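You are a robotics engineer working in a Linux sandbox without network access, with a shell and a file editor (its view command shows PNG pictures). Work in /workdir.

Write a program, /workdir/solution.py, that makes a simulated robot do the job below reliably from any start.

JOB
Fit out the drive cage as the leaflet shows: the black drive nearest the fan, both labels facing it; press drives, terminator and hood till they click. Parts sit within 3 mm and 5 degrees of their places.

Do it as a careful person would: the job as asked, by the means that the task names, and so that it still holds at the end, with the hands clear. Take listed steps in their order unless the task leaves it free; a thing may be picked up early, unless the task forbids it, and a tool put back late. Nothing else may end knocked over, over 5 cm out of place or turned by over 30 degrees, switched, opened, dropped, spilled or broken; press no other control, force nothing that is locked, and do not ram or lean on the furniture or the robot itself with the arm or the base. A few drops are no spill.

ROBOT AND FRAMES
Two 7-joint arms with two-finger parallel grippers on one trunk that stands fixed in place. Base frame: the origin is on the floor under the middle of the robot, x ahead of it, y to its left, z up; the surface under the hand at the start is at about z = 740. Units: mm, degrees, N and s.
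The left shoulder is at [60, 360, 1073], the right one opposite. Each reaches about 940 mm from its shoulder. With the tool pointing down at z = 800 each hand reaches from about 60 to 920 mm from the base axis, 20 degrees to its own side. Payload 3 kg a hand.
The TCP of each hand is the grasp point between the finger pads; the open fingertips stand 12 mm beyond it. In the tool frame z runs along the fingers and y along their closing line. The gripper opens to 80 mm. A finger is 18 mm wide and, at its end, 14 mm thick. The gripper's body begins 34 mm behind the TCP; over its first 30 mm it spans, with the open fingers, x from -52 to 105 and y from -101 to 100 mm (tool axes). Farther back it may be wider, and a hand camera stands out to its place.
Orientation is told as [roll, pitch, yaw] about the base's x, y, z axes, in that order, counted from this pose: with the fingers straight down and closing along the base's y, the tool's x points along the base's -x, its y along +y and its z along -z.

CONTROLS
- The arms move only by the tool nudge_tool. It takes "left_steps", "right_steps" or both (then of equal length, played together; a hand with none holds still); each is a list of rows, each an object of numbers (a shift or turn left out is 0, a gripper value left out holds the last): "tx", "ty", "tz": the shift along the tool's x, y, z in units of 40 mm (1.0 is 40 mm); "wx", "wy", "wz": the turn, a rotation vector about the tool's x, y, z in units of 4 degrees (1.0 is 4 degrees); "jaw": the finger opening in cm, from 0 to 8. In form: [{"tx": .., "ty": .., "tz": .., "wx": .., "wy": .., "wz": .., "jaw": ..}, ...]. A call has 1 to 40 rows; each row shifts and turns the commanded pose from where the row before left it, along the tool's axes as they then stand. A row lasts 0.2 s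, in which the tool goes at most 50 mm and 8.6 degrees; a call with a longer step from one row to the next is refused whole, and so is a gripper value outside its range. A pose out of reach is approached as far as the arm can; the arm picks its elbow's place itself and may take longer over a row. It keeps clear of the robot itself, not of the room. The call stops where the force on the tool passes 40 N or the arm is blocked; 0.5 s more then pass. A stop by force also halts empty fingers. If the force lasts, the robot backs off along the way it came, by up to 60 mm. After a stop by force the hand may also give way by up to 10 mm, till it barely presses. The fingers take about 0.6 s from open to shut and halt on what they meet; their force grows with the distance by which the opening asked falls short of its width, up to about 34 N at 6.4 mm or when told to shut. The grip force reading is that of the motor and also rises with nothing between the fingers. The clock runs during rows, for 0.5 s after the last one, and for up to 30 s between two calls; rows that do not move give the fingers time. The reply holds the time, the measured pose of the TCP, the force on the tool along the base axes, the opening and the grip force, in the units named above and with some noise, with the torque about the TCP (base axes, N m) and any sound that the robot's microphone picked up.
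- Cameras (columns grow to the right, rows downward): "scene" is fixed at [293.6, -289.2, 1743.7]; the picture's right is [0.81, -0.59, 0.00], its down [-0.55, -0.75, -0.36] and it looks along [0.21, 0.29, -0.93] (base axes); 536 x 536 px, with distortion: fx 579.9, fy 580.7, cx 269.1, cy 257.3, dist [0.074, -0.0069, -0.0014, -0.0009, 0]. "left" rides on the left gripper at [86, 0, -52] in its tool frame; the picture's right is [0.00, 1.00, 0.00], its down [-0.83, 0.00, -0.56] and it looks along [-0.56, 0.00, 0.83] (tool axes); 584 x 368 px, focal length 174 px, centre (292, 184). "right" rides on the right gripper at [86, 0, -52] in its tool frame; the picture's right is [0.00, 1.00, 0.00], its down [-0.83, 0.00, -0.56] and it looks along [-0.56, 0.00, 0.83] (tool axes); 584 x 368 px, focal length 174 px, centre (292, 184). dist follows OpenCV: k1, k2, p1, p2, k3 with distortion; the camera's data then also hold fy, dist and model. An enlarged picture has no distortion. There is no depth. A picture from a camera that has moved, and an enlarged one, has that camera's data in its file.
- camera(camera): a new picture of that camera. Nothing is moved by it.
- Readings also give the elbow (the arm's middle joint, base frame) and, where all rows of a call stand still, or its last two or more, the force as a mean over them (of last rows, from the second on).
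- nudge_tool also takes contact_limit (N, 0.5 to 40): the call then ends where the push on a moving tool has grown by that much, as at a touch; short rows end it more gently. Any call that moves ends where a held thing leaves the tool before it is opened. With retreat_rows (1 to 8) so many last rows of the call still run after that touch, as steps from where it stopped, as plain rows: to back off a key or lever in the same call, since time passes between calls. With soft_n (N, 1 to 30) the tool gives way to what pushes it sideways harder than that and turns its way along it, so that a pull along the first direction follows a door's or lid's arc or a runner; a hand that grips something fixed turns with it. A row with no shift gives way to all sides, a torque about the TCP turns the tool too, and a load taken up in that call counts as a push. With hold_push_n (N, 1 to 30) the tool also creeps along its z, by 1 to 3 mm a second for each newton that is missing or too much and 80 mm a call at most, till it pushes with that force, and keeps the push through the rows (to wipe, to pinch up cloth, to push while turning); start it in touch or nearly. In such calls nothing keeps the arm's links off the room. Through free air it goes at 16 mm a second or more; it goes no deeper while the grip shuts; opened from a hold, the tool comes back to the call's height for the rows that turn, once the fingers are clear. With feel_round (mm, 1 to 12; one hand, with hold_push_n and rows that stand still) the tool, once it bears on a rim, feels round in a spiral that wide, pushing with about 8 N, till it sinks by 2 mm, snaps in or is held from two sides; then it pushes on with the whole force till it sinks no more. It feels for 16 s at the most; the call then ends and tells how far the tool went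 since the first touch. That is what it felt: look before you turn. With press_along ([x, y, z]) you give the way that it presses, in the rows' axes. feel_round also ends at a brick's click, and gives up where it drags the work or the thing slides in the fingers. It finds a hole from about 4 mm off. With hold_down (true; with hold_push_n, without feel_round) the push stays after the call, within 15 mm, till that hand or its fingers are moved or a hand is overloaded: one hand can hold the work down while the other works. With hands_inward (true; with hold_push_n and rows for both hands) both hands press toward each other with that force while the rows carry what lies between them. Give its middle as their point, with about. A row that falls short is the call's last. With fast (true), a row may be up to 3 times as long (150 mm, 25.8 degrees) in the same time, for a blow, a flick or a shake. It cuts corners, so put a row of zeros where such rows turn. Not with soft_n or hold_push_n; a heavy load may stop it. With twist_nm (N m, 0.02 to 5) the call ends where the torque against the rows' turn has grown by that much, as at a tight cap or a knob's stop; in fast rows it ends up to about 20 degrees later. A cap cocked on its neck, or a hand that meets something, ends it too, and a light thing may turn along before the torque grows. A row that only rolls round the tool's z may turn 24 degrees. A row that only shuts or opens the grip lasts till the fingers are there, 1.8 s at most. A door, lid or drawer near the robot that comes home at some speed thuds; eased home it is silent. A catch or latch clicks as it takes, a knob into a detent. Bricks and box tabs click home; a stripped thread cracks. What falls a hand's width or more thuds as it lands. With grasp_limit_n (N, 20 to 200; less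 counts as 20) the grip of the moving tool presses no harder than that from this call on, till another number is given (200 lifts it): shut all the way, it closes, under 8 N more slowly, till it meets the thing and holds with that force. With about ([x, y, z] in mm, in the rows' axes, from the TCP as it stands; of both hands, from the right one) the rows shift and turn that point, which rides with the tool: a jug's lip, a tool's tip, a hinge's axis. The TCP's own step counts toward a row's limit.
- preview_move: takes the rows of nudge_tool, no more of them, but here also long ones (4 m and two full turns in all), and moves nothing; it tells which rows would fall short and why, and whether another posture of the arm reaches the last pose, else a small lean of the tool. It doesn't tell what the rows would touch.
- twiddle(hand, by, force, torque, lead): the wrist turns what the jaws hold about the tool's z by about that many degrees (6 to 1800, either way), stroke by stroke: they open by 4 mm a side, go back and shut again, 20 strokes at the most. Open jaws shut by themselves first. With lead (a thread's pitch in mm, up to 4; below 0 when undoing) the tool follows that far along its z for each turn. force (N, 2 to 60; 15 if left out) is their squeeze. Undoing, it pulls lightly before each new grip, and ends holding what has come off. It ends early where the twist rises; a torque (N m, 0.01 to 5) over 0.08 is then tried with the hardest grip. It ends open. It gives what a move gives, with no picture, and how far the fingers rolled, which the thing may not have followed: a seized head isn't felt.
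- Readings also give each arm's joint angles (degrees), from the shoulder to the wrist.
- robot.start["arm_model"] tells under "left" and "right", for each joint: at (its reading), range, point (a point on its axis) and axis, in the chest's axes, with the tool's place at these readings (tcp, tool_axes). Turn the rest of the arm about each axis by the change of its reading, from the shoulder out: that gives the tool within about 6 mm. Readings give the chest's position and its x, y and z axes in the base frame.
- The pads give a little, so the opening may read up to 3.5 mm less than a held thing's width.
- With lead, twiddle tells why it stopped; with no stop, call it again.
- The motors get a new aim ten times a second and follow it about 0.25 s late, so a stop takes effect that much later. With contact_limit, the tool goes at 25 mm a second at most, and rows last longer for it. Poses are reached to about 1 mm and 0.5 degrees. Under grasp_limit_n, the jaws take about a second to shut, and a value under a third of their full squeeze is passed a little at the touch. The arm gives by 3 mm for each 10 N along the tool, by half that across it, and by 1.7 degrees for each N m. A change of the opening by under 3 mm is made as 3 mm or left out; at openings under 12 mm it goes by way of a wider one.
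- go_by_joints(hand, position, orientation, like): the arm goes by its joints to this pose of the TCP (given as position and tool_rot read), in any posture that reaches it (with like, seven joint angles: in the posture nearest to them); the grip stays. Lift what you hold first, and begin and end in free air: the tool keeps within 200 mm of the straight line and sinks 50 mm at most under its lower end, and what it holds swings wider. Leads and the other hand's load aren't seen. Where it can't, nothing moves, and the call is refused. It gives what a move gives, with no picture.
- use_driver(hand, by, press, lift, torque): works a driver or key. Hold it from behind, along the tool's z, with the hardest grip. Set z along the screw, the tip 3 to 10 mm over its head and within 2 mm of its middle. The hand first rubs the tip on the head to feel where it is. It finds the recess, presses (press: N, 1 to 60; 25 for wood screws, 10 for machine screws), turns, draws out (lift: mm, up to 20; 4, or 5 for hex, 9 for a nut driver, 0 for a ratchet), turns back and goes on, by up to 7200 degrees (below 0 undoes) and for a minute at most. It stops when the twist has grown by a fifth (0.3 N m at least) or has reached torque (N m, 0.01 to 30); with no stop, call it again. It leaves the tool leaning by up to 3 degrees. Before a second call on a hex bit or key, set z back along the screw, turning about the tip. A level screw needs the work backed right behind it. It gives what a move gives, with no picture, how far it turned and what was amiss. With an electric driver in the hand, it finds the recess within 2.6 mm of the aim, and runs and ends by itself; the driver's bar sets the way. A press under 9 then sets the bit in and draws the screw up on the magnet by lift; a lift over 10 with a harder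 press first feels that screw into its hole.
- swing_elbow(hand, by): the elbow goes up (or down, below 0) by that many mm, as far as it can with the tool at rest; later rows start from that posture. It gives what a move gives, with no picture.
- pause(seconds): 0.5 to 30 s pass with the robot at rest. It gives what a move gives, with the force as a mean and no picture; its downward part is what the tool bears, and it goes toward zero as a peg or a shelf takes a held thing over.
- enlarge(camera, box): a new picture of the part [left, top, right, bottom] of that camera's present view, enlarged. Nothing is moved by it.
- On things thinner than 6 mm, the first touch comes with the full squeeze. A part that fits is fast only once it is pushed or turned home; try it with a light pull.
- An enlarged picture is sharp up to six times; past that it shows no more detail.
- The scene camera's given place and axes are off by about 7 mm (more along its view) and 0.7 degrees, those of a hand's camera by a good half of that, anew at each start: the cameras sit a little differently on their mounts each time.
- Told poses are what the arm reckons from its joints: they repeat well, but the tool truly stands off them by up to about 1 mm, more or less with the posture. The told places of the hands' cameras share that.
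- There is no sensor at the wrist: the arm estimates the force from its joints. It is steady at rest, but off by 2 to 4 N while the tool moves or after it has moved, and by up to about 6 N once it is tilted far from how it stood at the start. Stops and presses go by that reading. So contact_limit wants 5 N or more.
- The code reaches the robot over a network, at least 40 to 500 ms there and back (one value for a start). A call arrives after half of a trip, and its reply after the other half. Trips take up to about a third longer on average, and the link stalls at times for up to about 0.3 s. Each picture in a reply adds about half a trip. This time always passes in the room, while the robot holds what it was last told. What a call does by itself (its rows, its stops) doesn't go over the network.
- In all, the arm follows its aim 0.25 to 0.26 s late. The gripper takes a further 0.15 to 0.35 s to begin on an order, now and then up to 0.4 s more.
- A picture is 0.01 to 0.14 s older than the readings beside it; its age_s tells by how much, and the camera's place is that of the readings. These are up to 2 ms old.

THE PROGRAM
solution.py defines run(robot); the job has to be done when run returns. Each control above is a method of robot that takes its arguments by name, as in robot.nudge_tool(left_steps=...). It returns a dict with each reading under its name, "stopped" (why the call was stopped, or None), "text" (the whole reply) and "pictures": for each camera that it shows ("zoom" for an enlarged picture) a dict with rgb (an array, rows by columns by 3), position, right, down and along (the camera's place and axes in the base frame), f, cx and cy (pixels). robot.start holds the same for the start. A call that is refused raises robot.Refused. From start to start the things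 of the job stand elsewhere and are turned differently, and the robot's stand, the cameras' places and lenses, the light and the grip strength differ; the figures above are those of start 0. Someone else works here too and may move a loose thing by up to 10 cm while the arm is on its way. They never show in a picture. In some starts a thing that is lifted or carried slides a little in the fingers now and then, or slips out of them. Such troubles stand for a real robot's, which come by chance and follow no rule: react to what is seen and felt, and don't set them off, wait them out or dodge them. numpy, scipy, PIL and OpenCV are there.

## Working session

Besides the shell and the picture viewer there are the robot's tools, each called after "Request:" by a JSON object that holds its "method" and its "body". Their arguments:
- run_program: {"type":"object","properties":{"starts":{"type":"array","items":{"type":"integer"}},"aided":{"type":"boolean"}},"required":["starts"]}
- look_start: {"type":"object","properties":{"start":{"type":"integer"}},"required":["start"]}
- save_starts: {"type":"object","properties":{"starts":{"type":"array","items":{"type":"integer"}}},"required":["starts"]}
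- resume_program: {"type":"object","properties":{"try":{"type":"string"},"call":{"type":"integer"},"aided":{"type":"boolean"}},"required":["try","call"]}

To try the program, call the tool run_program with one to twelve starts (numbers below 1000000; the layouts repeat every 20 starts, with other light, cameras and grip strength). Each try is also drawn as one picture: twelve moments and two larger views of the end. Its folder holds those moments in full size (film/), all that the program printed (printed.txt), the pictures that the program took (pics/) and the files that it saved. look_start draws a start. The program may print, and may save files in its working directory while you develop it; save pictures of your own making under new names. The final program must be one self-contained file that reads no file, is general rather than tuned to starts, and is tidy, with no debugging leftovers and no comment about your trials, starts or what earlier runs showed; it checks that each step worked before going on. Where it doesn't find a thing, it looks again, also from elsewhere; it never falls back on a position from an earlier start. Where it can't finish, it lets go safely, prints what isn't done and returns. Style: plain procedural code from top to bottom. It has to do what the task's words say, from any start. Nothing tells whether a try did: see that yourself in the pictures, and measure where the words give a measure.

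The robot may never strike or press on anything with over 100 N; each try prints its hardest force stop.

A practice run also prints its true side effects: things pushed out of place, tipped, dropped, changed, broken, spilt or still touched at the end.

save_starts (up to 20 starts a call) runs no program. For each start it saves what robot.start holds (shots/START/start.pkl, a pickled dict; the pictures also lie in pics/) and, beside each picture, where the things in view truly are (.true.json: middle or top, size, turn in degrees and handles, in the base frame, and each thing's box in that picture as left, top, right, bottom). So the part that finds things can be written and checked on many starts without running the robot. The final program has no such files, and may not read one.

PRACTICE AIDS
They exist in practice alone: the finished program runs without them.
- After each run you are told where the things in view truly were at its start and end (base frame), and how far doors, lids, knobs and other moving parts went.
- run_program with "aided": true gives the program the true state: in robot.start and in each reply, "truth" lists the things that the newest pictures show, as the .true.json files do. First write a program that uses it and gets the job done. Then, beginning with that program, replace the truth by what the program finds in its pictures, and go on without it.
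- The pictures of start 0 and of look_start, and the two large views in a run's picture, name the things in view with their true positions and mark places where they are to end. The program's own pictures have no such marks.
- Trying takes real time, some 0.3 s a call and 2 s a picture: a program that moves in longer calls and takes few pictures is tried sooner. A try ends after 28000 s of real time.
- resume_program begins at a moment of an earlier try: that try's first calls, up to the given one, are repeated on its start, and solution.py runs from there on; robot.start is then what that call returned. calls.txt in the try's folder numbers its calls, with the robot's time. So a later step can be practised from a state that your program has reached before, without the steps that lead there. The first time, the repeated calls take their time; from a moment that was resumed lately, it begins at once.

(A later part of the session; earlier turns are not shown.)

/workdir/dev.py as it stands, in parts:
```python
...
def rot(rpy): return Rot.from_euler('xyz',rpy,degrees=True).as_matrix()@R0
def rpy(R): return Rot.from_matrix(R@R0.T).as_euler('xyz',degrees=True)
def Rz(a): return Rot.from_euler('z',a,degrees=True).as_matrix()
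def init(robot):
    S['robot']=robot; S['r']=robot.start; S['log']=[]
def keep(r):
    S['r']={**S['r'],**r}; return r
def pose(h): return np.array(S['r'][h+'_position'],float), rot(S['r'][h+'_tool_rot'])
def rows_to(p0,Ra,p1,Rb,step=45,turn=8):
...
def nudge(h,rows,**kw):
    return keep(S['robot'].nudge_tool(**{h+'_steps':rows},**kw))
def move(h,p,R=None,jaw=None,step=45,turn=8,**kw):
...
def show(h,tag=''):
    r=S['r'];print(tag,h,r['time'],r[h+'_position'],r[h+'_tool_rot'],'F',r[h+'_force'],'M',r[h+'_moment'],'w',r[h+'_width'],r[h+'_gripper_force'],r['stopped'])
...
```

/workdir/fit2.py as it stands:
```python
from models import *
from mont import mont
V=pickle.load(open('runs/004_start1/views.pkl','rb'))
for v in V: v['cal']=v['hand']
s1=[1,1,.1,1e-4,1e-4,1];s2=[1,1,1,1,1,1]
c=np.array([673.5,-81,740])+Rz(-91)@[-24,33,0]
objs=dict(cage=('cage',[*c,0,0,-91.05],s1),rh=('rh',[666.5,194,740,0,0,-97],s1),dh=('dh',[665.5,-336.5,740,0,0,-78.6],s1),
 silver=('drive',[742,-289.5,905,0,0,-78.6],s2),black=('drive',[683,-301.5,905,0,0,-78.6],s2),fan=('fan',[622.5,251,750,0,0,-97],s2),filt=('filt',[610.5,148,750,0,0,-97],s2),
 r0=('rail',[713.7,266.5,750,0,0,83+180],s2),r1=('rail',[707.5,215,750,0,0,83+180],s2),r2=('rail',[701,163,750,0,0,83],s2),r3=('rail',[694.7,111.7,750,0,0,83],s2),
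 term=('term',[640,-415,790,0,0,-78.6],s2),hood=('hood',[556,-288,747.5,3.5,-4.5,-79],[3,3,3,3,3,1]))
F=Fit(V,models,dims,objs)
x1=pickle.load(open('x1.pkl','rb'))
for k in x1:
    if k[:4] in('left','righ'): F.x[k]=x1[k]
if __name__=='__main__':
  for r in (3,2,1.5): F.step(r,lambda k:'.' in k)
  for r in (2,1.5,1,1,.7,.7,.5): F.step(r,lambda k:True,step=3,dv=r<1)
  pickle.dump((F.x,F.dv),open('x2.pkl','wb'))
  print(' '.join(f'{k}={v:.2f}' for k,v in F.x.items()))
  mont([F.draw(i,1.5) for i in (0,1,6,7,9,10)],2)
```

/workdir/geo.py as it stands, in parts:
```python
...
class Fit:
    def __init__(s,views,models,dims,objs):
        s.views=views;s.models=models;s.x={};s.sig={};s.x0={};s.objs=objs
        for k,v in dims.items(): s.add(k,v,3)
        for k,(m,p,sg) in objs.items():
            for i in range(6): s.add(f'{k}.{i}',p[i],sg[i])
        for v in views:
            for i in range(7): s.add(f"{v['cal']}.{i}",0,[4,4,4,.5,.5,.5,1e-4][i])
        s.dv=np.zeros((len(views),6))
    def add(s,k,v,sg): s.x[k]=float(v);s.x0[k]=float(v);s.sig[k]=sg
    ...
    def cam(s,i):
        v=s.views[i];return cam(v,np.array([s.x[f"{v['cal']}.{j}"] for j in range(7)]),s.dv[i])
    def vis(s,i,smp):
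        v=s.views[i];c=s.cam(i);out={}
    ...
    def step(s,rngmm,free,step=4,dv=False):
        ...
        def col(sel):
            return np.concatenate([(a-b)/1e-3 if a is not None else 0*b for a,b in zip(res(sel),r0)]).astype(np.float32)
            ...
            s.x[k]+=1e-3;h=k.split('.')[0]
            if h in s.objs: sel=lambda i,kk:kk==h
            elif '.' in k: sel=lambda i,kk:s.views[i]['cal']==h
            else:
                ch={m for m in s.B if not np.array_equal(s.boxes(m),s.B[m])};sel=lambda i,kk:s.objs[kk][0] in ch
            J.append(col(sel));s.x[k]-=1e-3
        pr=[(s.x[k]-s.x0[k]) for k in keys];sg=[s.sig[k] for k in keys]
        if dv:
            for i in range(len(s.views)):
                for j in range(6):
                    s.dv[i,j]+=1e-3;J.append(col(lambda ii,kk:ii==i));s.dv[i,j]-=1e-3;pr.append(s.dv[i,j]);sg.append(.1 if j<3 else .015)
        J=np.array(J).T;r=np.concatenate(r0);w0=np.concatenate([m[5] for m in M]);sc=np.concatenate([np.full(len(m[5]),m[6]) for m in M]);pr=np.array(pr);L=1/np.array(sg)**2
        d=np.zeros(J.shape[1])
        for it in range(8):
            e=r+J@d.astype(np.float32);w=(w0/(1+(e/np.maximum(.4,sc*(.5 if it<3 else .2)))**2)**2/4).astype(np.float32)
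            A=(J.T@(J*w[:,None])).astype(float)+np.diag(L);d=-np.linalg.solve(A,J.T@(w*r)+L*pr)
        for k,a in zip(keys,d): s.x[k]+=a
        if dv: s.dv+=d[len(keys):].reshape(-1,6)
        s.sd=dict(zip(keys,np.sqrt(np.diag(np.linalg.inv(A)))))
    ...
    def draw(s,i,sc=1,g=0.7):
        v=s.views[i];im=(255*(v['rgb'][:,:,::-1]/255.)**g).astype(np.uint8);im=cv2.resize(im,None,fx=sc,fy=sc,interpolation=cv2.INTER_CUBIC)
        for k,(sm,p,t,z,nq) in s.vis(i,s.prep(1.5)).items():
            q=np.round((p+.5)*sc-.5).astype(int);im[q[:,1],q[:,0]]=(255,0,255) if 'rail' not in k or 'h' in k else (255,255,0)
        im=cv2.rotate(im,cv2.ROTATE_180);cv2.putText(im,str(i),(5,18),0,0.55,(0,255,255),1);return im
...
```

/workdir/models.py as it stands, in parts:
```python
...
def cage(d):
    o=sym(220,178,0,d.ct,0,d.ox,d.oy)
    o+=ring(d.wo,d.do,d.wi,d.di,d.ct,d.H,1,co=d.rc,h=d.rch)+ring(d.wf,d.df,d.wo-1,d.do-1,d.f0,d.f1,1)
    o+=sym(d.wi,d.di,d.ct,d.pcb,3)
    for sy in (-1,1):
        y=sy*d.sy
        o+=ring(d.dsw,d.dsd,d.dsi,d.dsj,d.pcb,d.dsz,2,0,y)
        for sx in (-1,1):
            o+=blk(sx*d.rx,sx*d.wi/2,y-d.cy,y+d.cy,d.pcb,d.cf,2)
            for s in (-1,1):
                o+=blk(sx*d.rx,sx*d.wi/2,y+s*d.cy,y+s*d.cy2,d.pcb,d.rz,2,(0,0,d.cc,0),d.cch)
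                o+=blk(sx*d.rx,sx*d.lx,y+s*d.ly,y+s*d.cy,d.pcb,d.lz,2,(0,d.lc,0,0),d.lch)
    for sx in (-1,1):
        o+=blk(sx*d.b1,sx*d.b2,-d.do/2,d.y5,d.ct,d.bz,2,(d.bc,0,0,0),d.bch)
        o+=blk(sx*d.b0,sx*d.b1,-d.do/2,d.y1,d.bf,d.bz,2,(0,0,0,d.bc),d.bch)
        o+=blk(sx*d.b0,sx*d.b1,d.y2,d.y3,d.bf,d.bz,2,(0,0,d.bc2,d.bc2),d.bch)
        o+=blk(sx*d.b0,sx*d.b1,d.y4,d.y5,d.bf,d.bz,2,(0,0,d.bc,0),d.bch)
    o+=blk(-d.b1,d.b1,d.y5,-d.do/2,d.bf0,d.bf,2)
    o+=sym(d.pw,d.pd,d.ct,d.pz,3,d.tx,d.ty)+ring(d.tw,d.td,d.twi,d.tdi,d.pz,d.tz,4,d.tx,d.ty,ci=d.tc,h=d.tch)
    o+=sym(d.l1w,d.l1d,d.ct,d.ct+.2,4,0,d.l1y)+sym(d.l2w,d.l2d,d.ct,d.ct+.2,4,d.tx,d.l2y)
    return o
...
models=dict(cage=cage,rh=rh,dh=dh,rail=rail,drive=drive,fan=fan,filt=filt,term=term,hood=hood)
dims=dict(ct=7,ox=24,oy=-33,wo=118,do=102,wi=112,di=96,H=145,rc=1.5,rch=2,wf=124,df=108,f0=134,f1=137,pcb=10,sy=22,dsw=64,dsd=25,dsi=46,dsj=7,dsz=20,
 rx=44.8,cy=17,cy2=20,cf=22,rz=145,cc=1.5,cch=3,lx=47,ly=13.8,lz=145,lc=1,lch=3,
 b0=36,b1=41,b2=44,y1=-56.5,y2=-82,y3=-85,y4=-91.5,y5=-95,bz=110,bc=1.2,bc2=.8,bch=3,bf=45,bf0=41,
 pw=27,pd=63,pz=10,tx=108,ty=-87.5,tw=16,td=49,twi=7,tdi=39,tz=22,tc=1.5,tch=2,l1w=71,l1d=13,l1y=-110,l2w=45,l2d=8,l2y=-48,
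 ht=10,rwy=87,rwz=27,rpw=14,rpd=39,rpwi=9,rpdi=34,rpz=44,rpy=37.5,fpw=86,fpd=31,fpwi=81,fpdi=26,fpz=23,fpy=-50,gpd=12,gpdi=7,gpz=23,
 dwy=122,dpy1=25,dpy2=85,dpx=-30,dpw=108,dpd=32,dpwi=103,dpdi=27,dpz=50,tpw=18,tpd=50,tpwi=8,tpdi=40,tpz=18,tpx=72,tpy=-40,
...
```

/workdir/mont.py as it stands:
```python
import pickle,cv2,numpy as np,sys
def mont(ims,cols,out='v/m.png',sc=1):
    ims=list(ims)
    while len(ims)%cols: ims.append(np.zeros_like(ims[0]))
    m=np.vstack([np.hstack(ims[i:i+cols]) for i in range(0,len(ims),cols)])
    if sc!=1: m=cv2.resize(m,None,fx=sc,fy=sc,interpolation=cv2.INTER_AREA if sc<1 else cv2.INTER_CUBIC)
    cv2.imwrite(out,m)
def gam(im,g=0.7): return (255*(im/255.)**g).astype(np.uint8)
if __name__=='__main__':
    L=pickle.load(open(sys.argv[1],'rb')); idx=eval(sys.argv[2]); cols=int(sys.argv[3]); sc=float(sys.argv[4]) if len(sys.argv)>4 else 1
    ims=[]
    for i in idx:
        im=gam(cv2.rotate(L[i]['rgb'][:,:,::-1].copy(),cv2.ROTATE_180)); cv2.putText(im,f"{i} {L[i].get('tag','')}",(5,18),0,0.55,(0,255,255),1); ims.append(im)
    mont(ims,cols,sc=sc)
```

View /workdir/v/m.png

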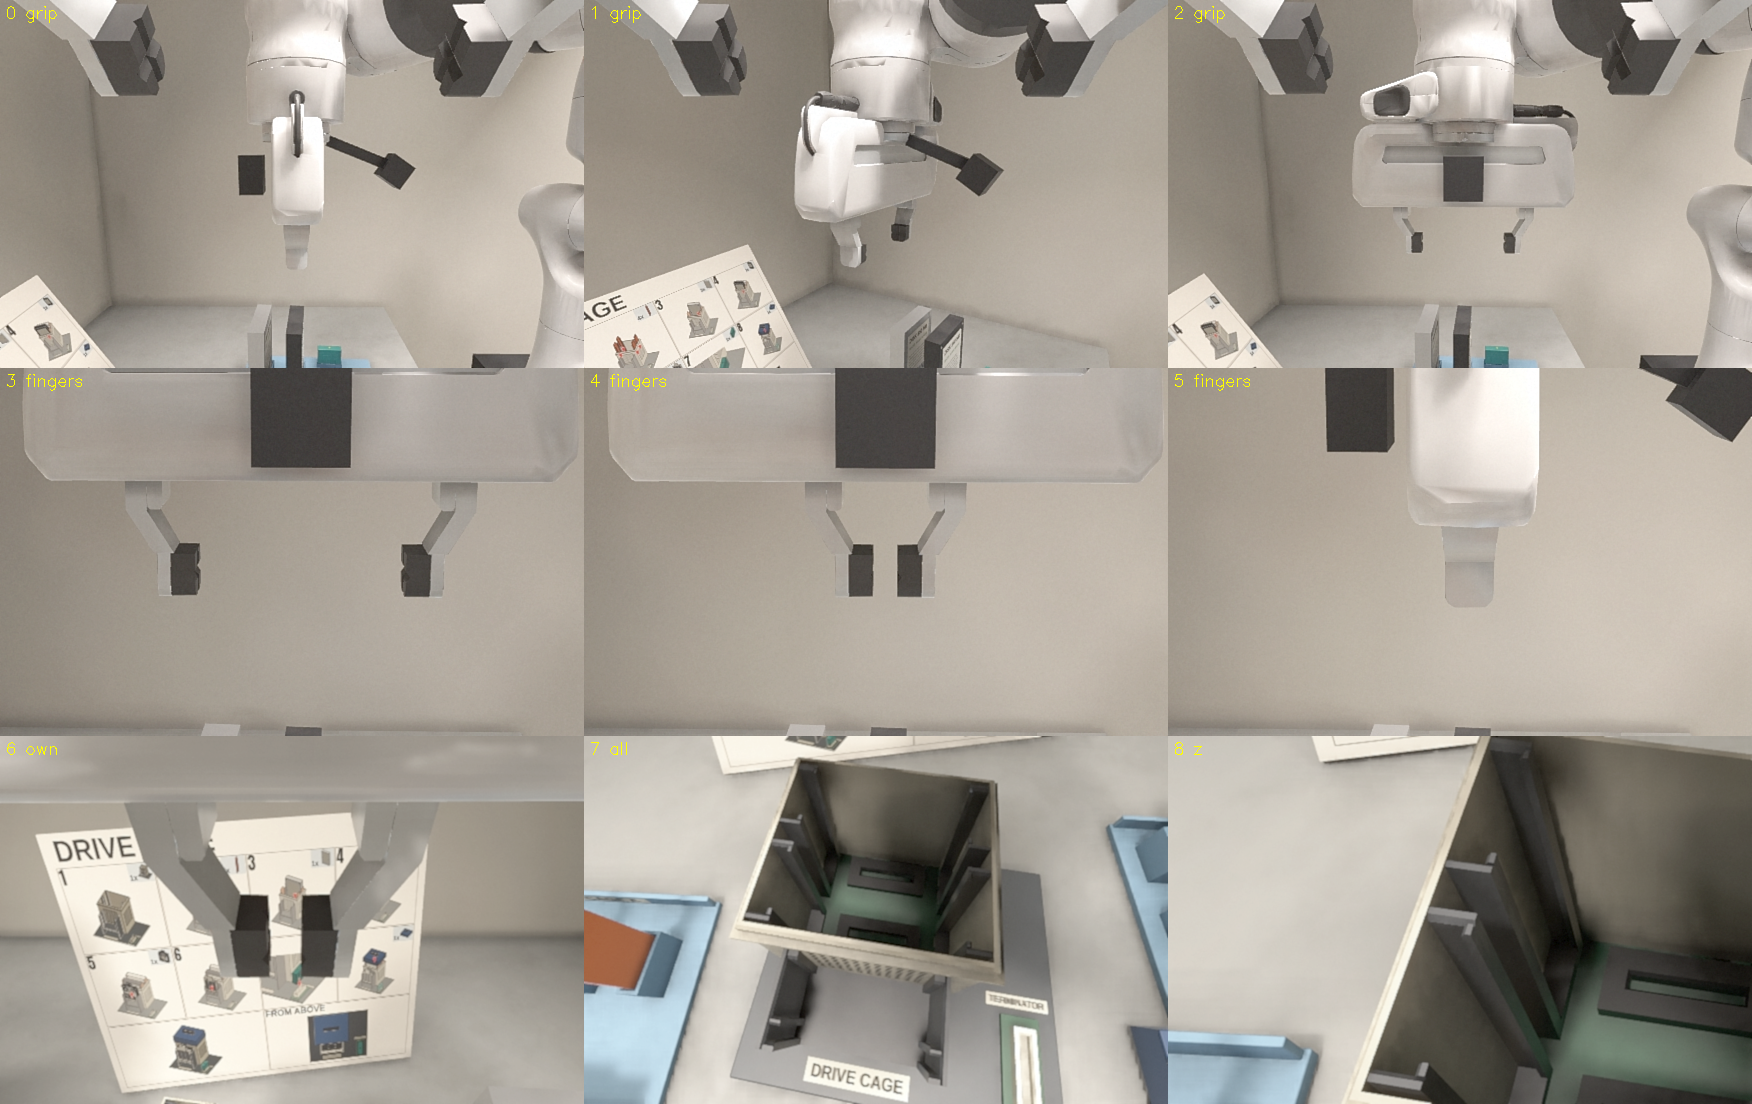

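```bash
cd /workdir; cat > fit3.py <<'E'
from fit2 import *
V2=pickle.load(open('runs/005_start17/views.pkl','rb'))[7:32]
for v in V: v['objs']=list(objs)
for v in V2: v['cal']='right2';v['objs']=['cage2']
c=np.array([541,-72,740])+Rz(-98)@[-24.7,32.8,0]
objs['cage2']=('cage',[*c,0,0,-98],s1)
x2,dv=pickle.load(open('x2.pkl','rb'))
for k in dims: dims[k]=x2[k]
dims.update(sy=24.9,cy=17.1,cy2=20.1,cc=1.3,ly=13.9,dsd=25,lx=46.3,gpz=23)
F=Fit(V+V2,models,dims,objs)
for k in x2:
    if '.' in k: F.x[k]=x2[k]
if __name__=='__main__':
  for r in (6,5,4,3,2,1.5,1): F.step(r,lambda k:k.split('.')[0] in('cage2','right2'),step=6)
  for r in (1,1,.7,.7,.5,.5,.4): F.step(r,lambda k:True,step=3,dv=r<1)
  pickle.dump((F.x,F.dv),open('x3.pkl','wb'))
  print(' '.join(f'{k}={v:.2f}' for k,v in F.x.items() if '.' not in k or k[:4] in('cage','left','righ')))
  print(np.round(F.dv.std(0),3))
  mont([F.draw(i,1.5) for i in (1,37,43,49)],2)
E
time python3 fit3.py | tail -4
cat > solution.py <<'E'
import sys; sys.path.insert(0,'/workdir')
from dev import *
def run(robot):
    init(robot)
    h='right';rng=np.random.default_rng(0)
    p,R=pose(h);log=[]
    def go(dp,dw):
        nonlocal p,R
        R2=Rot.from_rotvec(dw,degrees=True).as_matrix()@R
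        rows=rows_to(p,R,p+dp,R2);p=p+dp;R=R2
        r=nudge(h,rows)
        print('cmd',np.round(p,2),np.round(rpy(R),2),'got',r[h+'_position'],r[h+'_tool_rot'],'err',np.round(r[h+'_position']-p,1),np.round(r[h+'_tool_rot']-rpy(R),1))
    for i in range(14): go(np.array([.15,.15,.15]),np.zeros(3))
    for i in range(14): go(-np.array([.15,.15,.15]),np.zeros(3))
    for i in range(10): go(np.zeros(3),np.ones(3)*.1)
    for i in range(10): go(np.zeros(3),-np.ones(3)*.1)
    for i in range(10): go(rng.normal(size=3)*8,rng.normal(size=3)*2)
    c=np.array([541,-72,0.]); Rc=Rz(-98)
    def C(x,y,z): return c+Rc@np.array([x-24.7,y+32.8,0])+[0,0,z]
    move('left',[400,450,1100])
    move(h,C(0,25,960),rot([0,0,-8]),jaw=0)
    move(h,C(0,25,870))
    for i in range(12):
        r=move(h,pose(h)[0]+Rc@[0,4,0],step=2);show(h)
        if abs(r[h+'_force'][0])>28: break
    move(h,C(0,25,870));move(h,C(0,25,960));keep(robot.camera(camera='right'))
E
```

```text
rng 0.5 n 68074 med 0.41
rng 0.4 n 68367 med 0.40
ct=6.25 ox=25.09 oy=-32.11 wo=117.36 do=100.87 wi=111.06 di=94.47 H=143.97 rc=1.31 rch=2.02 wf=124.19 df=107.65 f0=132.68 f1=135.72 pcb=11.82 sy=24.98 dsw=64.67 dsd=23.45 dsi=46.92 dsj=5.48 dsz=18.69 rx=44.38 cy=16.82 cy2=19.57 cf=18.92 rz=143.83 cc=1.26 cch=3.22 lx=46.84 ly=14.39 lz=142.86 lc=1.10 lch=2.36 b0=35.45 b1=40.34 b2=43.54 y1=-55.12 y2=-80.72 y3=-83.89 y4=-90.47 y5=-93.77 bz=108.93 bc=1.24 bc2=1.00 bch=2.10 bf=43.86 bf0=38.33 pw=25.83 pd=61.84 pz=11.23 tx=107.64 ty=-87.14 tw=14.62 td=49.06 twi=7.87 tdi=41.66 tz=21.28 tc=0.37 tch=2.36 l1w=70.11 l1d=13.20 l1y=-108.49 l2w=44.11 l2d=8.13 l2y=-47.05 ht=8.59 rwy=85.09 rwz=25.51 rpw=14.84 rpd=39.74 rpwi=10.33 rpdi=35.14 rpz=42.81 rpy=37.45 fpw=87.01 fpd=32.10 fpwi=82.75 fpdi=27.37 fpz=22.76 fpy=-50.43 gpd=12.46 gpdi=12.64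 gpz=30.38 dwy=122.14 dpy1=24.67 dpy2=84.75 dpx=-29.92 dpw=109.27 dpd=31.40 dpwi=104.72 dpdi=27.97 dpz=49.31 tpw=16.57 tpd=51.17 tpwi=8.00 tpdi=40.00 tpz=17.87 tpx=72.21 tpy=-40.22 rt=7.97 rweb=0.07 rtw=26.83 rtc=2.17 rtc2=1.44 rtch=4.04 rw=32.83 rsh=127.10 rfc=2.02 rfch=2.43 dw=101.50 dd=26.14 dl=147.83 lw=39.06 lb=113.22 lt=13.01 fw=79.65 fd=24.90 fh=80.04 ftw=28.82 ftd=11.78 gw=79.91 gd=6.31 gh=79.87 gtw=29.42 gtd=5.54 ew=15.25 ed=47.07 eh=31.17 hw=124.11 hd=106.78 hh=34.57 kw=56.78 kd=12.48 cage.0=705.90 cage.1=-56.79 cage.2=739.99 cage.3=0.00 cage.4=0.00 cage.5=-91.10 cage2.0=577.25 cage2.1=-53.42 cage2.2=740.00 cage2.3=0.00 cage2.4=0.00 cage2.5=-98.56 left.0=0.31 left.1=-1.20 left.2=7.76 left.3=0.01 left.4=0.34 left.5=-0.33 left.6=0.00 right.0=0.18 right.1=-2.53 right.2=-2.94 right.3=0.25 right.4=-0.49 right.5=-0.46 right.6=0.00 right2.0=-2.82 right2.1=0.53 right2.2=-6.40 right2.3=0.33 right2.4=0.55 right2.5=0.03 right2.6=0.00
[0.032 0.039 0.021 0.004 0.005 0.001]
real	0m58.892s
user	1m42.670s
sys	0m3.483s
```

View /workdir/v/m.png

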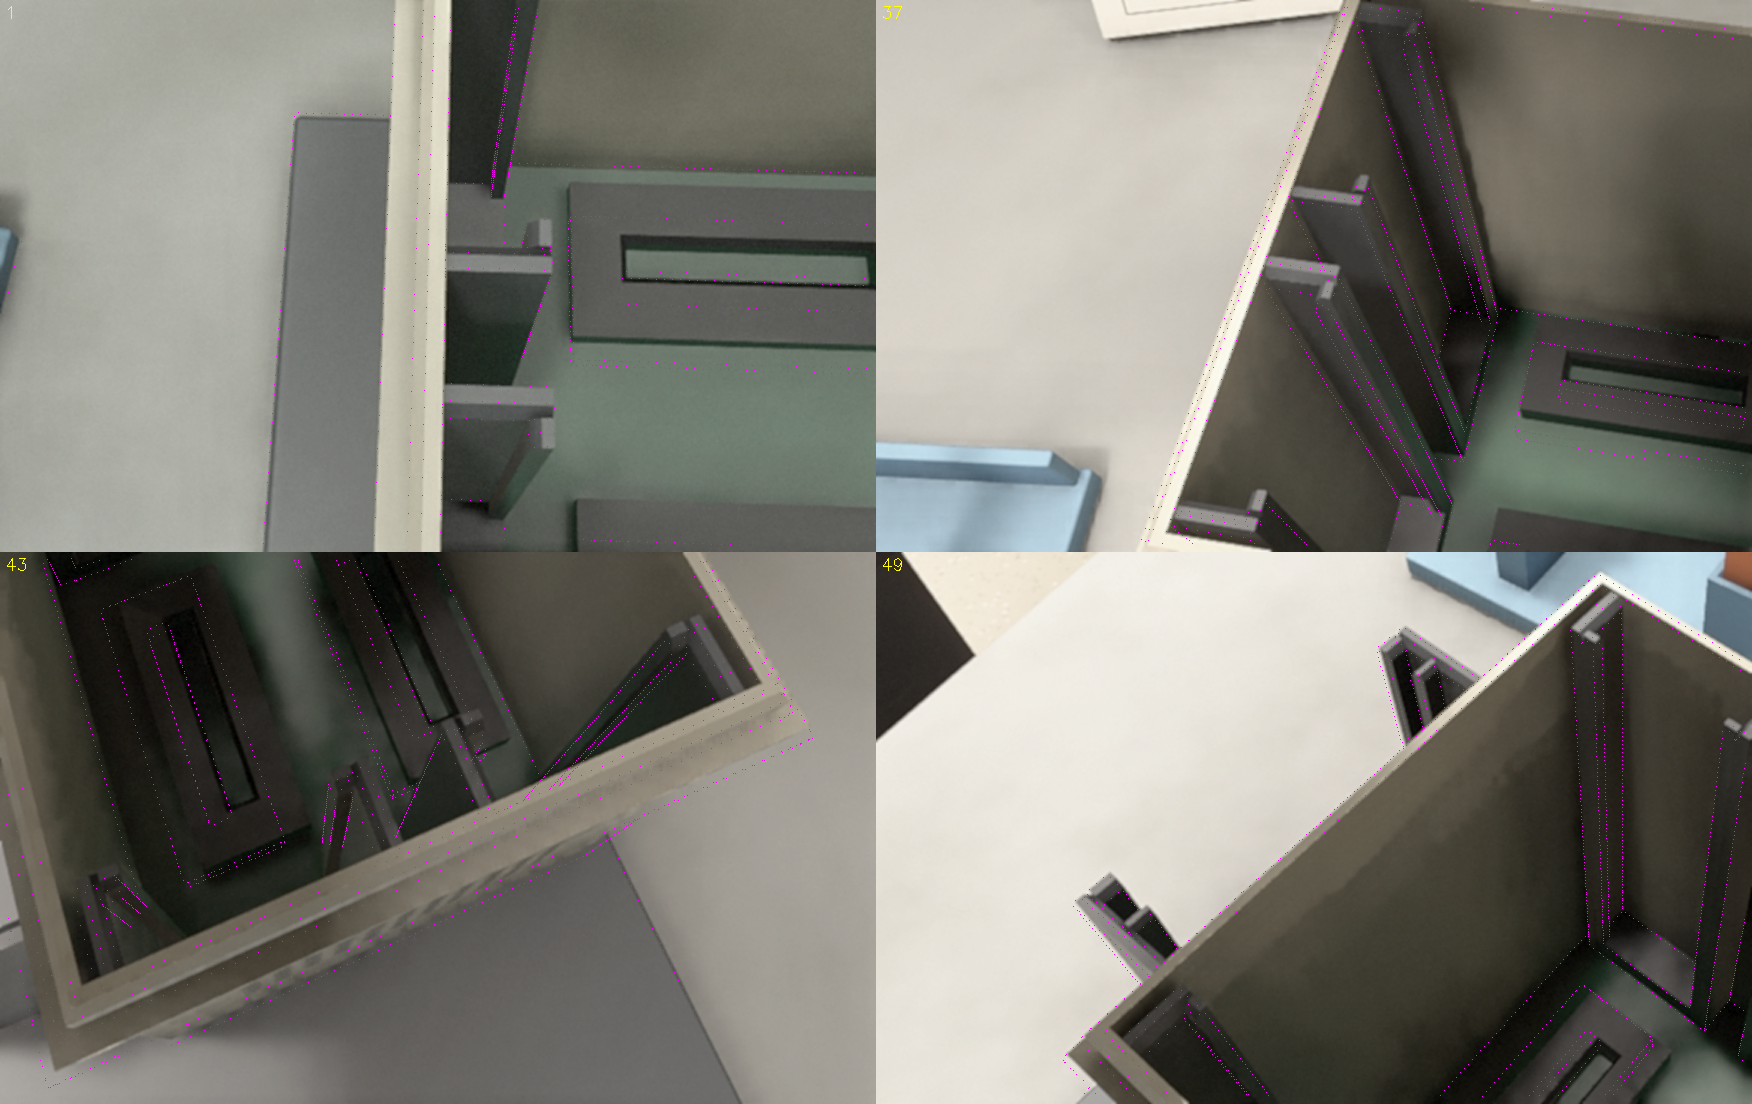

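Request:
{"method": "run_program", "body": {"starts": [17], "aided": true}}

```text
start 17: the program ran to its end; ended at 70 s after 76 calls; force stops 0; side effects: none; picture: runs/006_start17/film.png
truly, at the start (base frame, mm): drive cage middle [541.0, -72.0, 812.0], turned -98.0 degrees; guide rail middle [540.0, 270.0, 823.0], turned 88.0 degrees; guide rail middle [538.0, 218.0, 823.0], turned 88.0 degrees; guide rail middle [536.0, 166.0, 823.0], turned -92.0 degrees; guide rail middle [534.0, 114.0, 823.0], turned -92.0 degrees; fan cassette middle [451.0, 247.0, 801.0], turned -92.0 degrees; dust filter middle [447.0, 143.0, 801.0], turned -92.0 degrees; silver disk drive middle [618.0, -339.0, 828.0], turned -93.0 degrees; black disk drive middle [558.0, -335.0, 828.0], turned -93.0 degrees; terminator middle [489.0, -434.0, 771.0], turned -93.0 degrees; cage hood middle [436.0, -280.0, 775.0], turned 179.0 degrees; rail holder middle [499.0, 193.0, 762.0], turned -92.0 degrees; drive holder middle [532.0, -364.0, 765.0], turned -93.0 degrees; drive cage leaflet middle [851.0, -72.0, 873.0], turned -81.0 degrees
truly, at the end (base frame, mm): drive cage middle [570.0, -72.0, 812.0], turned -102.0 degrees; guide rail middle [540.0, 270.0, 823.0], turned 88.0 degrees; guide rail middle [538.0, 218.0, 823.0], turned 88.0 degrees; guide rail middle [536.0, 166.0, 823.0], turned -92.0 degrees; guide rail middle [534.0, 114.0, 823.0], turned -92.0 degrees; fan cassette middle [451.0, 247.0, 801.0], turned -92.0 degrees; dust filter middle [447.0, 143.0, 801.0], turned -92.0 degrees; silver disk drive middle [618.0, -339.0, 828.0], turned -93.0 degrees; black disk drive middle [558.0, -335.0, 828.0], turned -93.0 degrees; terminator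 middle [489.0, -434.0, 771.0], turned -93.0 degrees; cage hood middle [436.0, -280.0, 775.0], turned 179.0 degrees; drive cage leaflet middle [851.0, -72.0, 873.0], turned -81.0 degrees; rail holder middle [499.0, 193.0, 762.0], turned -92.0 degrees; drive holder middle [532.0, -364.0, 765.0], turned -93.0 degrees
  0.78] got [540.8, -234.5, 1083.0] [-2.2, -2.4, 0.6] err [-0.  -0.2  0.2] [ 0.1 -0.  -0.2]
cmd [ 522.24 -236.03 1072.83] [-3.82 -3.46  0.23] got [522.8, -236.2, 1072.8] [-3.7, -3.6, 0.2] err [ 0.6 -0.2 -0. ] [ 0.1 -0.1 -0. ]
cmd [ 525.53 -227.69 1071.8 ] [-1.09 -4.82  0.73] got [526.2, -227.8, 1072.1] [-1.3, -4.8, 0.5] err [ 0.7 -0.1  0.3] [-0.2  0.  -0.2]
cmd [ 532.76 -226.94 1065.85] [-2.96 -5.7   1.34] got [532.9, -226.7, 1066.1] [-2.9, -5.6, 1.2] err [0.1 0.2 0.3] [ 0.1  0.1 -0.1]
cmd [ 524.68 -228.61 1064.58] [-1.86 -5.3   1.95] got [525.2, -229.0, 1064.4] [-1.8, -5.3, 1.9] err [ 0.5 -0.4 -0.2] [ 0.1  0.  -0. ]
cmd [ 519.45 -229.65 1070.85] [ 1.   -7.99  4.65] got [520.1, -229.7, 1070.8] [0.9, -7.9, 4.8] err [ 0.6 -0.1 -0. ] [-0.1  0.1  0.2]
cmd [ 530.22 -223.4  1072.96] [ 0.71 -5.02  8.6 ] got [530.1, -223.8, 1073.3] [0.5, -5.2, 8.8] err [-0.1 -0.4  0.3] [-0.2 -0.2  0.2]
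cmd [ 544.63 -212.88 1075.82] [-1.69 -4.63 10.12] got [544.5, -213.2, 1076.2] [-1.8, -4.6, 10.0] err [-0.1 -0.3  0.4] [-0.1  0.  -0.1]
cmd [ 534.32 -209.72 1079.26] [-0.69 -7.2   8.69] got [534.1, -209.6, 1079.4] [-0.8, -7.0, 8.8] err [-0.2  0.1  0.1] [-0.1  0.2  0.1]
 right 55.8 [606.0, -55.4, 870.3] [-0.1, -0.1, -8.1] F [-0.9, -0.3, -0.1] M [0.07, -0.15, -0.05] w 0.0 30.2 None
 right 56.9 [609.6, -56.6, 870.7] [-0.1, -0.1, -8.1] F [-0.1, -0.5, -1.2] M [0.09, -0.1, 0.04] w 0.0 30.2 None
 right 57.9 [613.4, -56.8, 870.8] [-0.1, -0.2, -8.2] F [-2.0, 0.8, 1.0] M [-0.13, -0.08, -0.04] w 0.0 30.3 None
 right 58.9 [614.0, -57.0, 870.5] [-0.2, -0.3, -8.4] F [-11.2, -0.8, 2.8] M [-0.16, -0.16, -0.18] w 0.0 30.5 None
 right 60.0 [618.3, -57.2, 870.4] [-0.1, -0.1, -8.3] F [-11.2, -1.3, 1.8] M [0.12, 0.04, -0.11] w 0.0 30.3 None
 right 61.0 [620.2, -56.3, 868.5] [-0.2, 0.4, -8.0] F [-12.6, 2.4, 0.9] M [0.09, 0.29, 0.03] w 0.0 30.4 None
 right 62.0 [625.4, -57.0, 869.4] [-0.1, -0.1, -8.3] F [-10.4, 2.2, -1.4] M [0.18, -0.19, -0.15] w 0.0 30.1 None
 right 63.0 [629.8, -57.8, 869.3] [-0.1, -0.1, -8.4] F [-13.3, 1.4, -0.1] M [0.03, -0.31, -0.2] w 0.0 30.6 None
 right 64.1 [633.7, -58.5, 870.0] [-0.2, -0.1, -8.0] F [-12.4, -2.9, 1.1] M [0.24, -0.26, 0.3] w 0.0 30.8 None
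 right 65.1 [636.9, -59.0, 869.8] [-0.2, 0.1, -7.7] F [-13.6, 0.1, 0.3] M [0.07, 0.03, 0.16] w 0.0 30.7 None
 right 66.3 [642.3, -59.2, 870.2] [-0.1, 0.0, -8.2] F [-12.0, 1.5, 0.2] M [-0.05, -0.29, -0.13] w 0.0 29.7 None
 right 67.3 [646.4, -60.0, 870.2] [-0.1, -0.3, -8.4] F [-11.2, 1.7, 0.6] M [0.07, -0.25, -0.29] w 0.0 30.3 None
```

```bash
cd /workdir; head -48 runs/006_start17/printed.txt | awk '{print}' | sed 's/cmd//; s/err.*//' | cut -c1-110 | awk 'NR<=28{print $0} NR>28{print $0}' | tr -s ' ' | paste - - | cut -c1-200
python3 - <<'E'
s=open('/workdir/geo.py').read()
s=s.replace("s.dv=np.zeros((len(views),6))","s.grp=np.unique(np.round([v['position'] for v in views],-0)//1,axis=0,return_inverse=True)[1].ravel();g=[0]\n        for a,b in zip(views,views[1:]): g.append(g[-1]+int(np.linalg.norm(a['position']-b['position'])>1))\n        s.grp=g;s.dv=np.zeros((g[-1]+1,6))")
s=s.replace("s.dv[i])\n    def vis","s.dv[s.grp[i]])\n    def vis")
s=s.replace("for i in range(len(s.views)):\n                for j","for i in range(len(s.dv)):\n                for j").replace("col(lambda ii,kk:ii==i)","col(lambda ii,kk:s.grp[ii]==i)").replace("sg.append(.1 if j<3 else .015)","sg.append(.25 if j<3 else .04)")
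open('/workdir/geo.py','w').write(s)
s=open('/workdir/models.py').read()
s=s.replace("d.dsz,2,0,y)","d.dsz,2,0,y+d.dso)").replace("dims=dict(","dims=dict(dso=4,")
open('/workdir/models.py','w').write(s)
E
cat > fit4.py <<'E'
import pickle
x2=pickle.load(open('x2.pkl','rb'));x2[0]['dso']=4;pickle.dump(x2,open('x2.pkl','wb'))
from fit3 import *
x3,_=pickle.load(open('x3.pkl','rb'))
F.x.update(x3);F.x.update(dsj=7.2,dsd=25,gpdi=8,gpz=23)
if __name__=='__main__':
  for r in (1.5,1.5,1,1,.7,.7,.5,.5,.4): F.step(r,lambda k:True,step=3,dv=True)
  pickle.dump((F.x,F.dv),open('x4.pkl','wb'))
  print(' '.join(f'{k}={v:.2f}' for k,v in F.x.items() if '.' not in k or k[:4] in('cage','left','righ')))
  print(np.round(F.dv,2))
  mont([F.draw(i,1.5) for i in (43,49,17,19,28,30)],2)
E
python3 fit4.py | tail -24
```

```text
 [ 529.55 -240.65 1083.45] [-0. -0.1 -0.1] got [529.3, -241.0, 1083.3] [0.0, -0.1, -0.1] 	 [ 529.7 -240.5 1083.6] [-0. -0.1 -0.1] got [529.3, -241.1, 1083.3] [0.0, -0.1, -0.1] 
 [ 529.85 -240.35 1083.75] [-0. -0.1 -0.1] got [529.3, -241.0, 1083.3] [0.0, -0.1, -0.1] 	 [ 530. -240.2 1083.9] [-0. -0.1 -0.1] got [529.7, -239.7, 1083.4] [0.0, -0.1, -0.1] 
 [ 530.15 -240.05 1084.05] [-0. -0.1 -0.1] got [529.7, -239.7, 1083.4] [0.0, -0.1, -0.1] 	 [ 530.3 -239.9 1084.2] [-0. -0.1 -0.1] got [529.7, -239.7, 1083.4] [0.0, -0.1, -0.1] 
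 [ 530.45 -239.75 1084.35] [-0. -0.1 -0.1] got [530.4, -239.8, 1084.0] [0.0, -0.1, -0.1] 	 [ 530.6 -239.6 1084.5] [-0. -0.1 -0.1] got [530.4, -239.7, 1084.2] [0.0, -0.1, -0.1] 
 [ 530.75 -239.45 1084.65] [-0. -0.1 -0.1] got [530.4, -238.6, 1084.1] [0.0, -0.1, -0.1] 	 [ 530.9 -239.3 1084.8] [-0. -0.1 -0.1] got [530.4, -238.7, 1084.1] [0.0, -0.1, -0.1] 
 [ 531.05 -239.15 1084.95] [-0. -0.1 -0.1] got [530.4, -238.7, 1084.1] [0.0, -0.1, -0.1] 	 [ 531.2 -239. 1085.1] [-0. -0.1 -0.1] got [530.4, -238.7, 1084.1] [0.0, -0.1, -0.1] 
 [ 531.35 -238.85 1085.25] [-0. -0.1 -0.1] got [530.4, -238.7, 1084.1] [0.0, -0.1, -0.1] 	 [ 531.5 -238.7 1085.4] [-0. -0.1 -0.1] got [531.0, -238.1, 1084.9] [0.0, -0.1, -0.1] 
 [ 531.35 -238.85 1085.25] [-0. -0.1 -0.1] got [531.0, -238.1, 1085.0] [0.0, -0.1, -0.1] 	 [ 531.2 -239. 1085.1] [-0. -0.1 -0.1] got [531.0, -238.1, 1085.0] [0.0, -0.1, -0.1] 
 [ 531.05 -239.15 1084.95] [-0. -0.1 -0.1] got [531.0, -238.2, 1085.0] [0.0, -0.1, -0.1] 	 [ 530.9 -239.3 1084.8] [-0. -0.1 -0.1] got [530.9, -238.2, 1085.0] [0.0, -0.1, -0.1] 
 [ 530.75 -239.45 1084.65] [-0. -0.1 -0.1] got [530.6, -239.4, 1084.9] [0.0, -0.1, -0.1] 	 [ 530.6 -239.6 1084.5] [-0. -0.1 -0.1] got [530.2, -239.2, 1084.2] [0.0, -0.1, -0.1] 
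 [ 530.45 -239.75 1084.35] [-0. -0.1 -0.1] got [530.3, -239.4, 1084.1] [0.0, -0.1, -0.1] 	 [ 530.3 -239.9 1084.2] [-0. -0.1 -0.1] got [530.3, -239.4, 1084.2] [0.0, -0.1, -0.1] 
 [ 530.15 -240.05 1084.05] [-0. -0.1 -0.1] got [530.3, -239.4, 1084.2] [0.0, -0.1, -0.1] 	 [ 530. -240.2 1083.9] [-0. -0.1 -0.1] got [530.2, -240.5, 1084.1] [0.0, -0.1, -0.1] 
 [ 529.85 -240.35 1083.75] [-0. -0.1 -0.1] got [530.1, -240.5, 1084.1] [0.0, -0.1, -0.1] 	 [ 529.7 -240.5 1083.6] [-0. -0.1 -0.1] got [530.1, -240.5, 1084.1] [0.0, -0.1, -0.1] 
 [ 529.55 -240.65 1083.45] [-0. -0.1 -0.1] got [530.1, -240.5, 1084.1] [0.0, -0.1, -0.1] 	 [ 529.4 -240.8 1083.3] [-0. -0.1 -0.1] got [529.6, -240.9, 1083.6] [0.0, -0.1, -0.1] 
 [ 529.4 -240.8 1083.3] [ 0.1 0. -0. ] got [529.5, -240.7, 1083.3] [0.0, -0.1, -0.1] 	 [ 529.4 -240.8 1083.3] [0.2 0.1 0.1] got [529.5, -240.7, 1083.3] [0.0, -0.1, -0.1] 
 [ 529.4 -240.8 1083.3] [0.3 0.2 0.2] got [529.6, -241.0, 1083.1] [0.5, 0.3, 0.4] 	 [ 529.4 -240.8 1083.3] [0.4 0.3 0.3] got [529.4, -240.7, 1083.5] [0.3, 0.2, 0.3] 
 [ 529.4 -240.8 1083.3] [0.5 0.4 0.4] got [529.4, -240.7, 1083.5] [0.3, 0.2, 0.3] 	 [ 529.4 -240.8 1083.3] [0.6 0.5 0.5] got [529.4, -240.7, 1083.5] [0.3, 0.2, 0.3] 
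 [ 529.4 -240.8 1083.3] [0.7 0.6 0.6] got [529.6, -240.7, 1083.3] [0.4, 0.7, 0.3] 	 [ 529.4 -240.8 1083.3] [0.8 0.7 0.7] got [529.5, -240.8, 1083.4] [0.9, 0.6, 0.8] 
 [ 529.4 -240.8 1083.3] [0.91 0.79 0.81] got [529.5, -240.8, 1083.4] [0.9, 0.6, 0.8] 	 [ 529.4 -240.8 1083.3] [1.01 0.89 0.91] got [529.5, -240.8, 1083.4] [0.9, 0.6, 0.8] 
 [ 529.4 -240.8 1083.3] [0.91 0.79 0.81] got [529.5, -240.8, 1083.4] [0.9, 0.6, 0.8] 	 [ 529.4 -240.8 1083.3] [0.8 0.7 0.7] got [529.5, -240.8, 1083.4] [0.9, 0.6, 0.8] 
 [ 529.4 -240.8 1083.3] [0.7 0.6 0.6] got [529.5, -240.8, 1083.4] [0.9, 0.6, 0.8] 	 [ 529.4 -240.8 1083.3] [0.6 0.5 0.5] got [529.5, -240.6, 1083.4] [0.4, 0.7, 0.4] 
 [ 529.4 -240.8 1083.3] [0.5 0.4 0.4] got [529.5, -240.9, 1083.4] [0.5, 0.6, 0.5] 	 [ 529.4 -240.8 1083.3] [0.4 0.3 0.3] got [529.4, -240.9, 1083.6] [0.5, 0.1, 0.5] 
 [ 529.4 -240.8 1083.3] [0.3 0.2 0.2] got [529.4, -240.9, 1083.4] [0.5, 0.1, 0.5] 	 [ 529.4 -240.8 1083.3] [0.2 0.1 0.1] got [529.4, -241.0, 1083.4] [0.1, 0.2, 0.1] 
 [ 529.4 -240.8 1083.3] [ 0.1 0. -0. ] got [529.4, -240.9, 1083.5] [0.1, 0.2, 0.1] 	 [ 529.4 -240.8 1083.3] [ 0. -0.1 -0.1] got [529.4, -240.9, 1083.5] [0.1, 0.2, 0.1] 
rng 0.5 n 73599 med 0.25
rng 0.5 n 73822 med 0.26
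rng 0.4 n 73549 med 0.26
dso=5.18 ct=6.02 ox=24.91 oy=-31.88 wo=117.45 do=100.07 wi=111.12 di=93.70 H=144.66 rc=1.30 rch=2.02 wf=124.24 df=106.96 f0=133.51 f1=136.52 pcb=11.94 sy=25.01 dsw=64.73 dsd=25.76 dsi=47.03 dsj=8.09 dsz=19.06 rx=44.50 cy=16.85 cy2=19.70 cf=19.27 rz=143.69 cc=1.17 cch=2.00 lx=46.95 ly=14.42 lz=143.58 lc=1.15 lch=1.88 b0=35.56 b1=40.38 b2=43.62 y1=-54.62 y2=-80.27 y3=-83.49 y4=-90.06 y5=-93.34 bz=109.52 bc=1.27 bc2=1.00 bch=2.04 bf=44.48 bf0=38.79 pw=25.99 pd=61.73 pz=11.37 tx=108.20 ty=-86.96 tw=14.68 td=48.87 twi=7.79 tdi=42.01 tz=21.34 tc=0.43 tch=2.77 l1w=70.36 l1d=13.20 l1y=-107.98 l2w=44.23 l2d=8.16 l2y=-46.93 ht=9.06 rwy=85.19 rwz=26.06 rpw=14.78 rpd=39.80 rpwi=10.38 rpdi=35.19 rpz=43.15 rpy=37.63 fpw=87.04 fpd=32.15 fpwi=82.71 fpdi=27.43 fpz=23.12 fpy=-50.39 gpd=12.61 gpdi=12.70 gpz=30.85 dwy=123.70 dpy1=24.94 dpy2=84.98 dpx=-29.82 dpw=109.17 dpd=31.11 dpwi=104.69 dpdi=27.51 dpz=49.50 tpw=16.42 tpd=51.09 tpwi=8.00 tpdi=40.00 tpz=18.38 tpx=72.30 tpy=-40.13 rt=8.00 rweb=0.09 rtw=26.86 rtc=2.20 rtc2=1.39 rtch=3.57 rw=32.88 rsh=127.68 rfc=2.03 rfch=2.31 dw=101.58 dd=26.08 dl=147.64 lw=39.08 lb=113.21 lt=13.01 fw=79.74 fd=24.93 fh=80.18 ftw=28.91 ftd=11.65 gw=80.00 gd=6.33 gh=80.08 gtw=29.38 gtd=5.55 ew=15.28 ed=47.13 eh=30.96 hw=124.21 hd=106.49 hh=34.50 kw=56.69 kd=11.63 cage.0=706.13 cage.1=-56.61 cage.2=739.99 cage.3=0.00 cage.4=0.00 cage.5=-90.98 cage2.0=577.30 cage2.1=-52.98 cage2.2=740.00 cage2.3=0.00 cage2.4=0.00 cage2.5=-98.59 left.0=0.21 left.1=-0.73 left.2=7.17 left.3=-0.01 left.4=0.41 left.5=-0.42 left.6=0.00 right.0=0.38 right.1=-2.75 right.2=-3.23 right.3=0.22 right.4=-0.56 right.5=-0.39 right.6=0.00 right2.0=-2.03 right2.1=0.31 right2.2=-7.61 right2.3=0.33 right2.4=0.37 right2.5=0.02 right2.6=0.00
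[[-0.07  0.28 -0.   -0.02  0.    0.01]
 [ 0.27  0.12 -0.04 -0.06  0.01  0.  ]
 [ 0.11 -0.13  0.06 -0.01 -0.01 -0.01]
 [ 0.24 -0.12  0.31 -0.03 -0.03 -0.04]
 [ 0.13  0.1   0.04 -0.01  0.06  0.03]
 [-0.1   0.34 -0.16  0.06  0.02 -0.01]
 [ 0.02  0.05  0.06 -0.01  0.    0.01]
 [ 0.19  0.24 -0.01 -0.02  0.02  0.02]
 [-0.04 -0.13 -0.11  0.02 -0.01 -0.  ]
 [-0.08  0.33 -0.14  0.05  0.   -0.  ]
 [ 0.12 -0.23 -0.03  0.02 -0.04 -0.01]
 [ 0.09 -0.2  -0.04 -0.03 -0.03 -0.02]
 [-0.01 -0.37  0.14 -0.02 -0.06  0.  ]
 [-0.07 -0.18 -0.05  0.03  0.    0.01]
 [-0.47 -0.27 -0.05  0.01  0.08  0.  ]
 [-0.27  0.27 -0.1   0.08  0.05  0.03]
 [-0.1  -0.19  0.05 -0.01  0.06  0.04]
 [ 0.05  0.04  0.08 -0.07 -0.01 -0.01]
 [ 0.03  0.38 -0.13 -0.03 -0.07 -0.03]
 [ 0.27 -0.44  0.13  0.03 -0.04 -0.02]]
```

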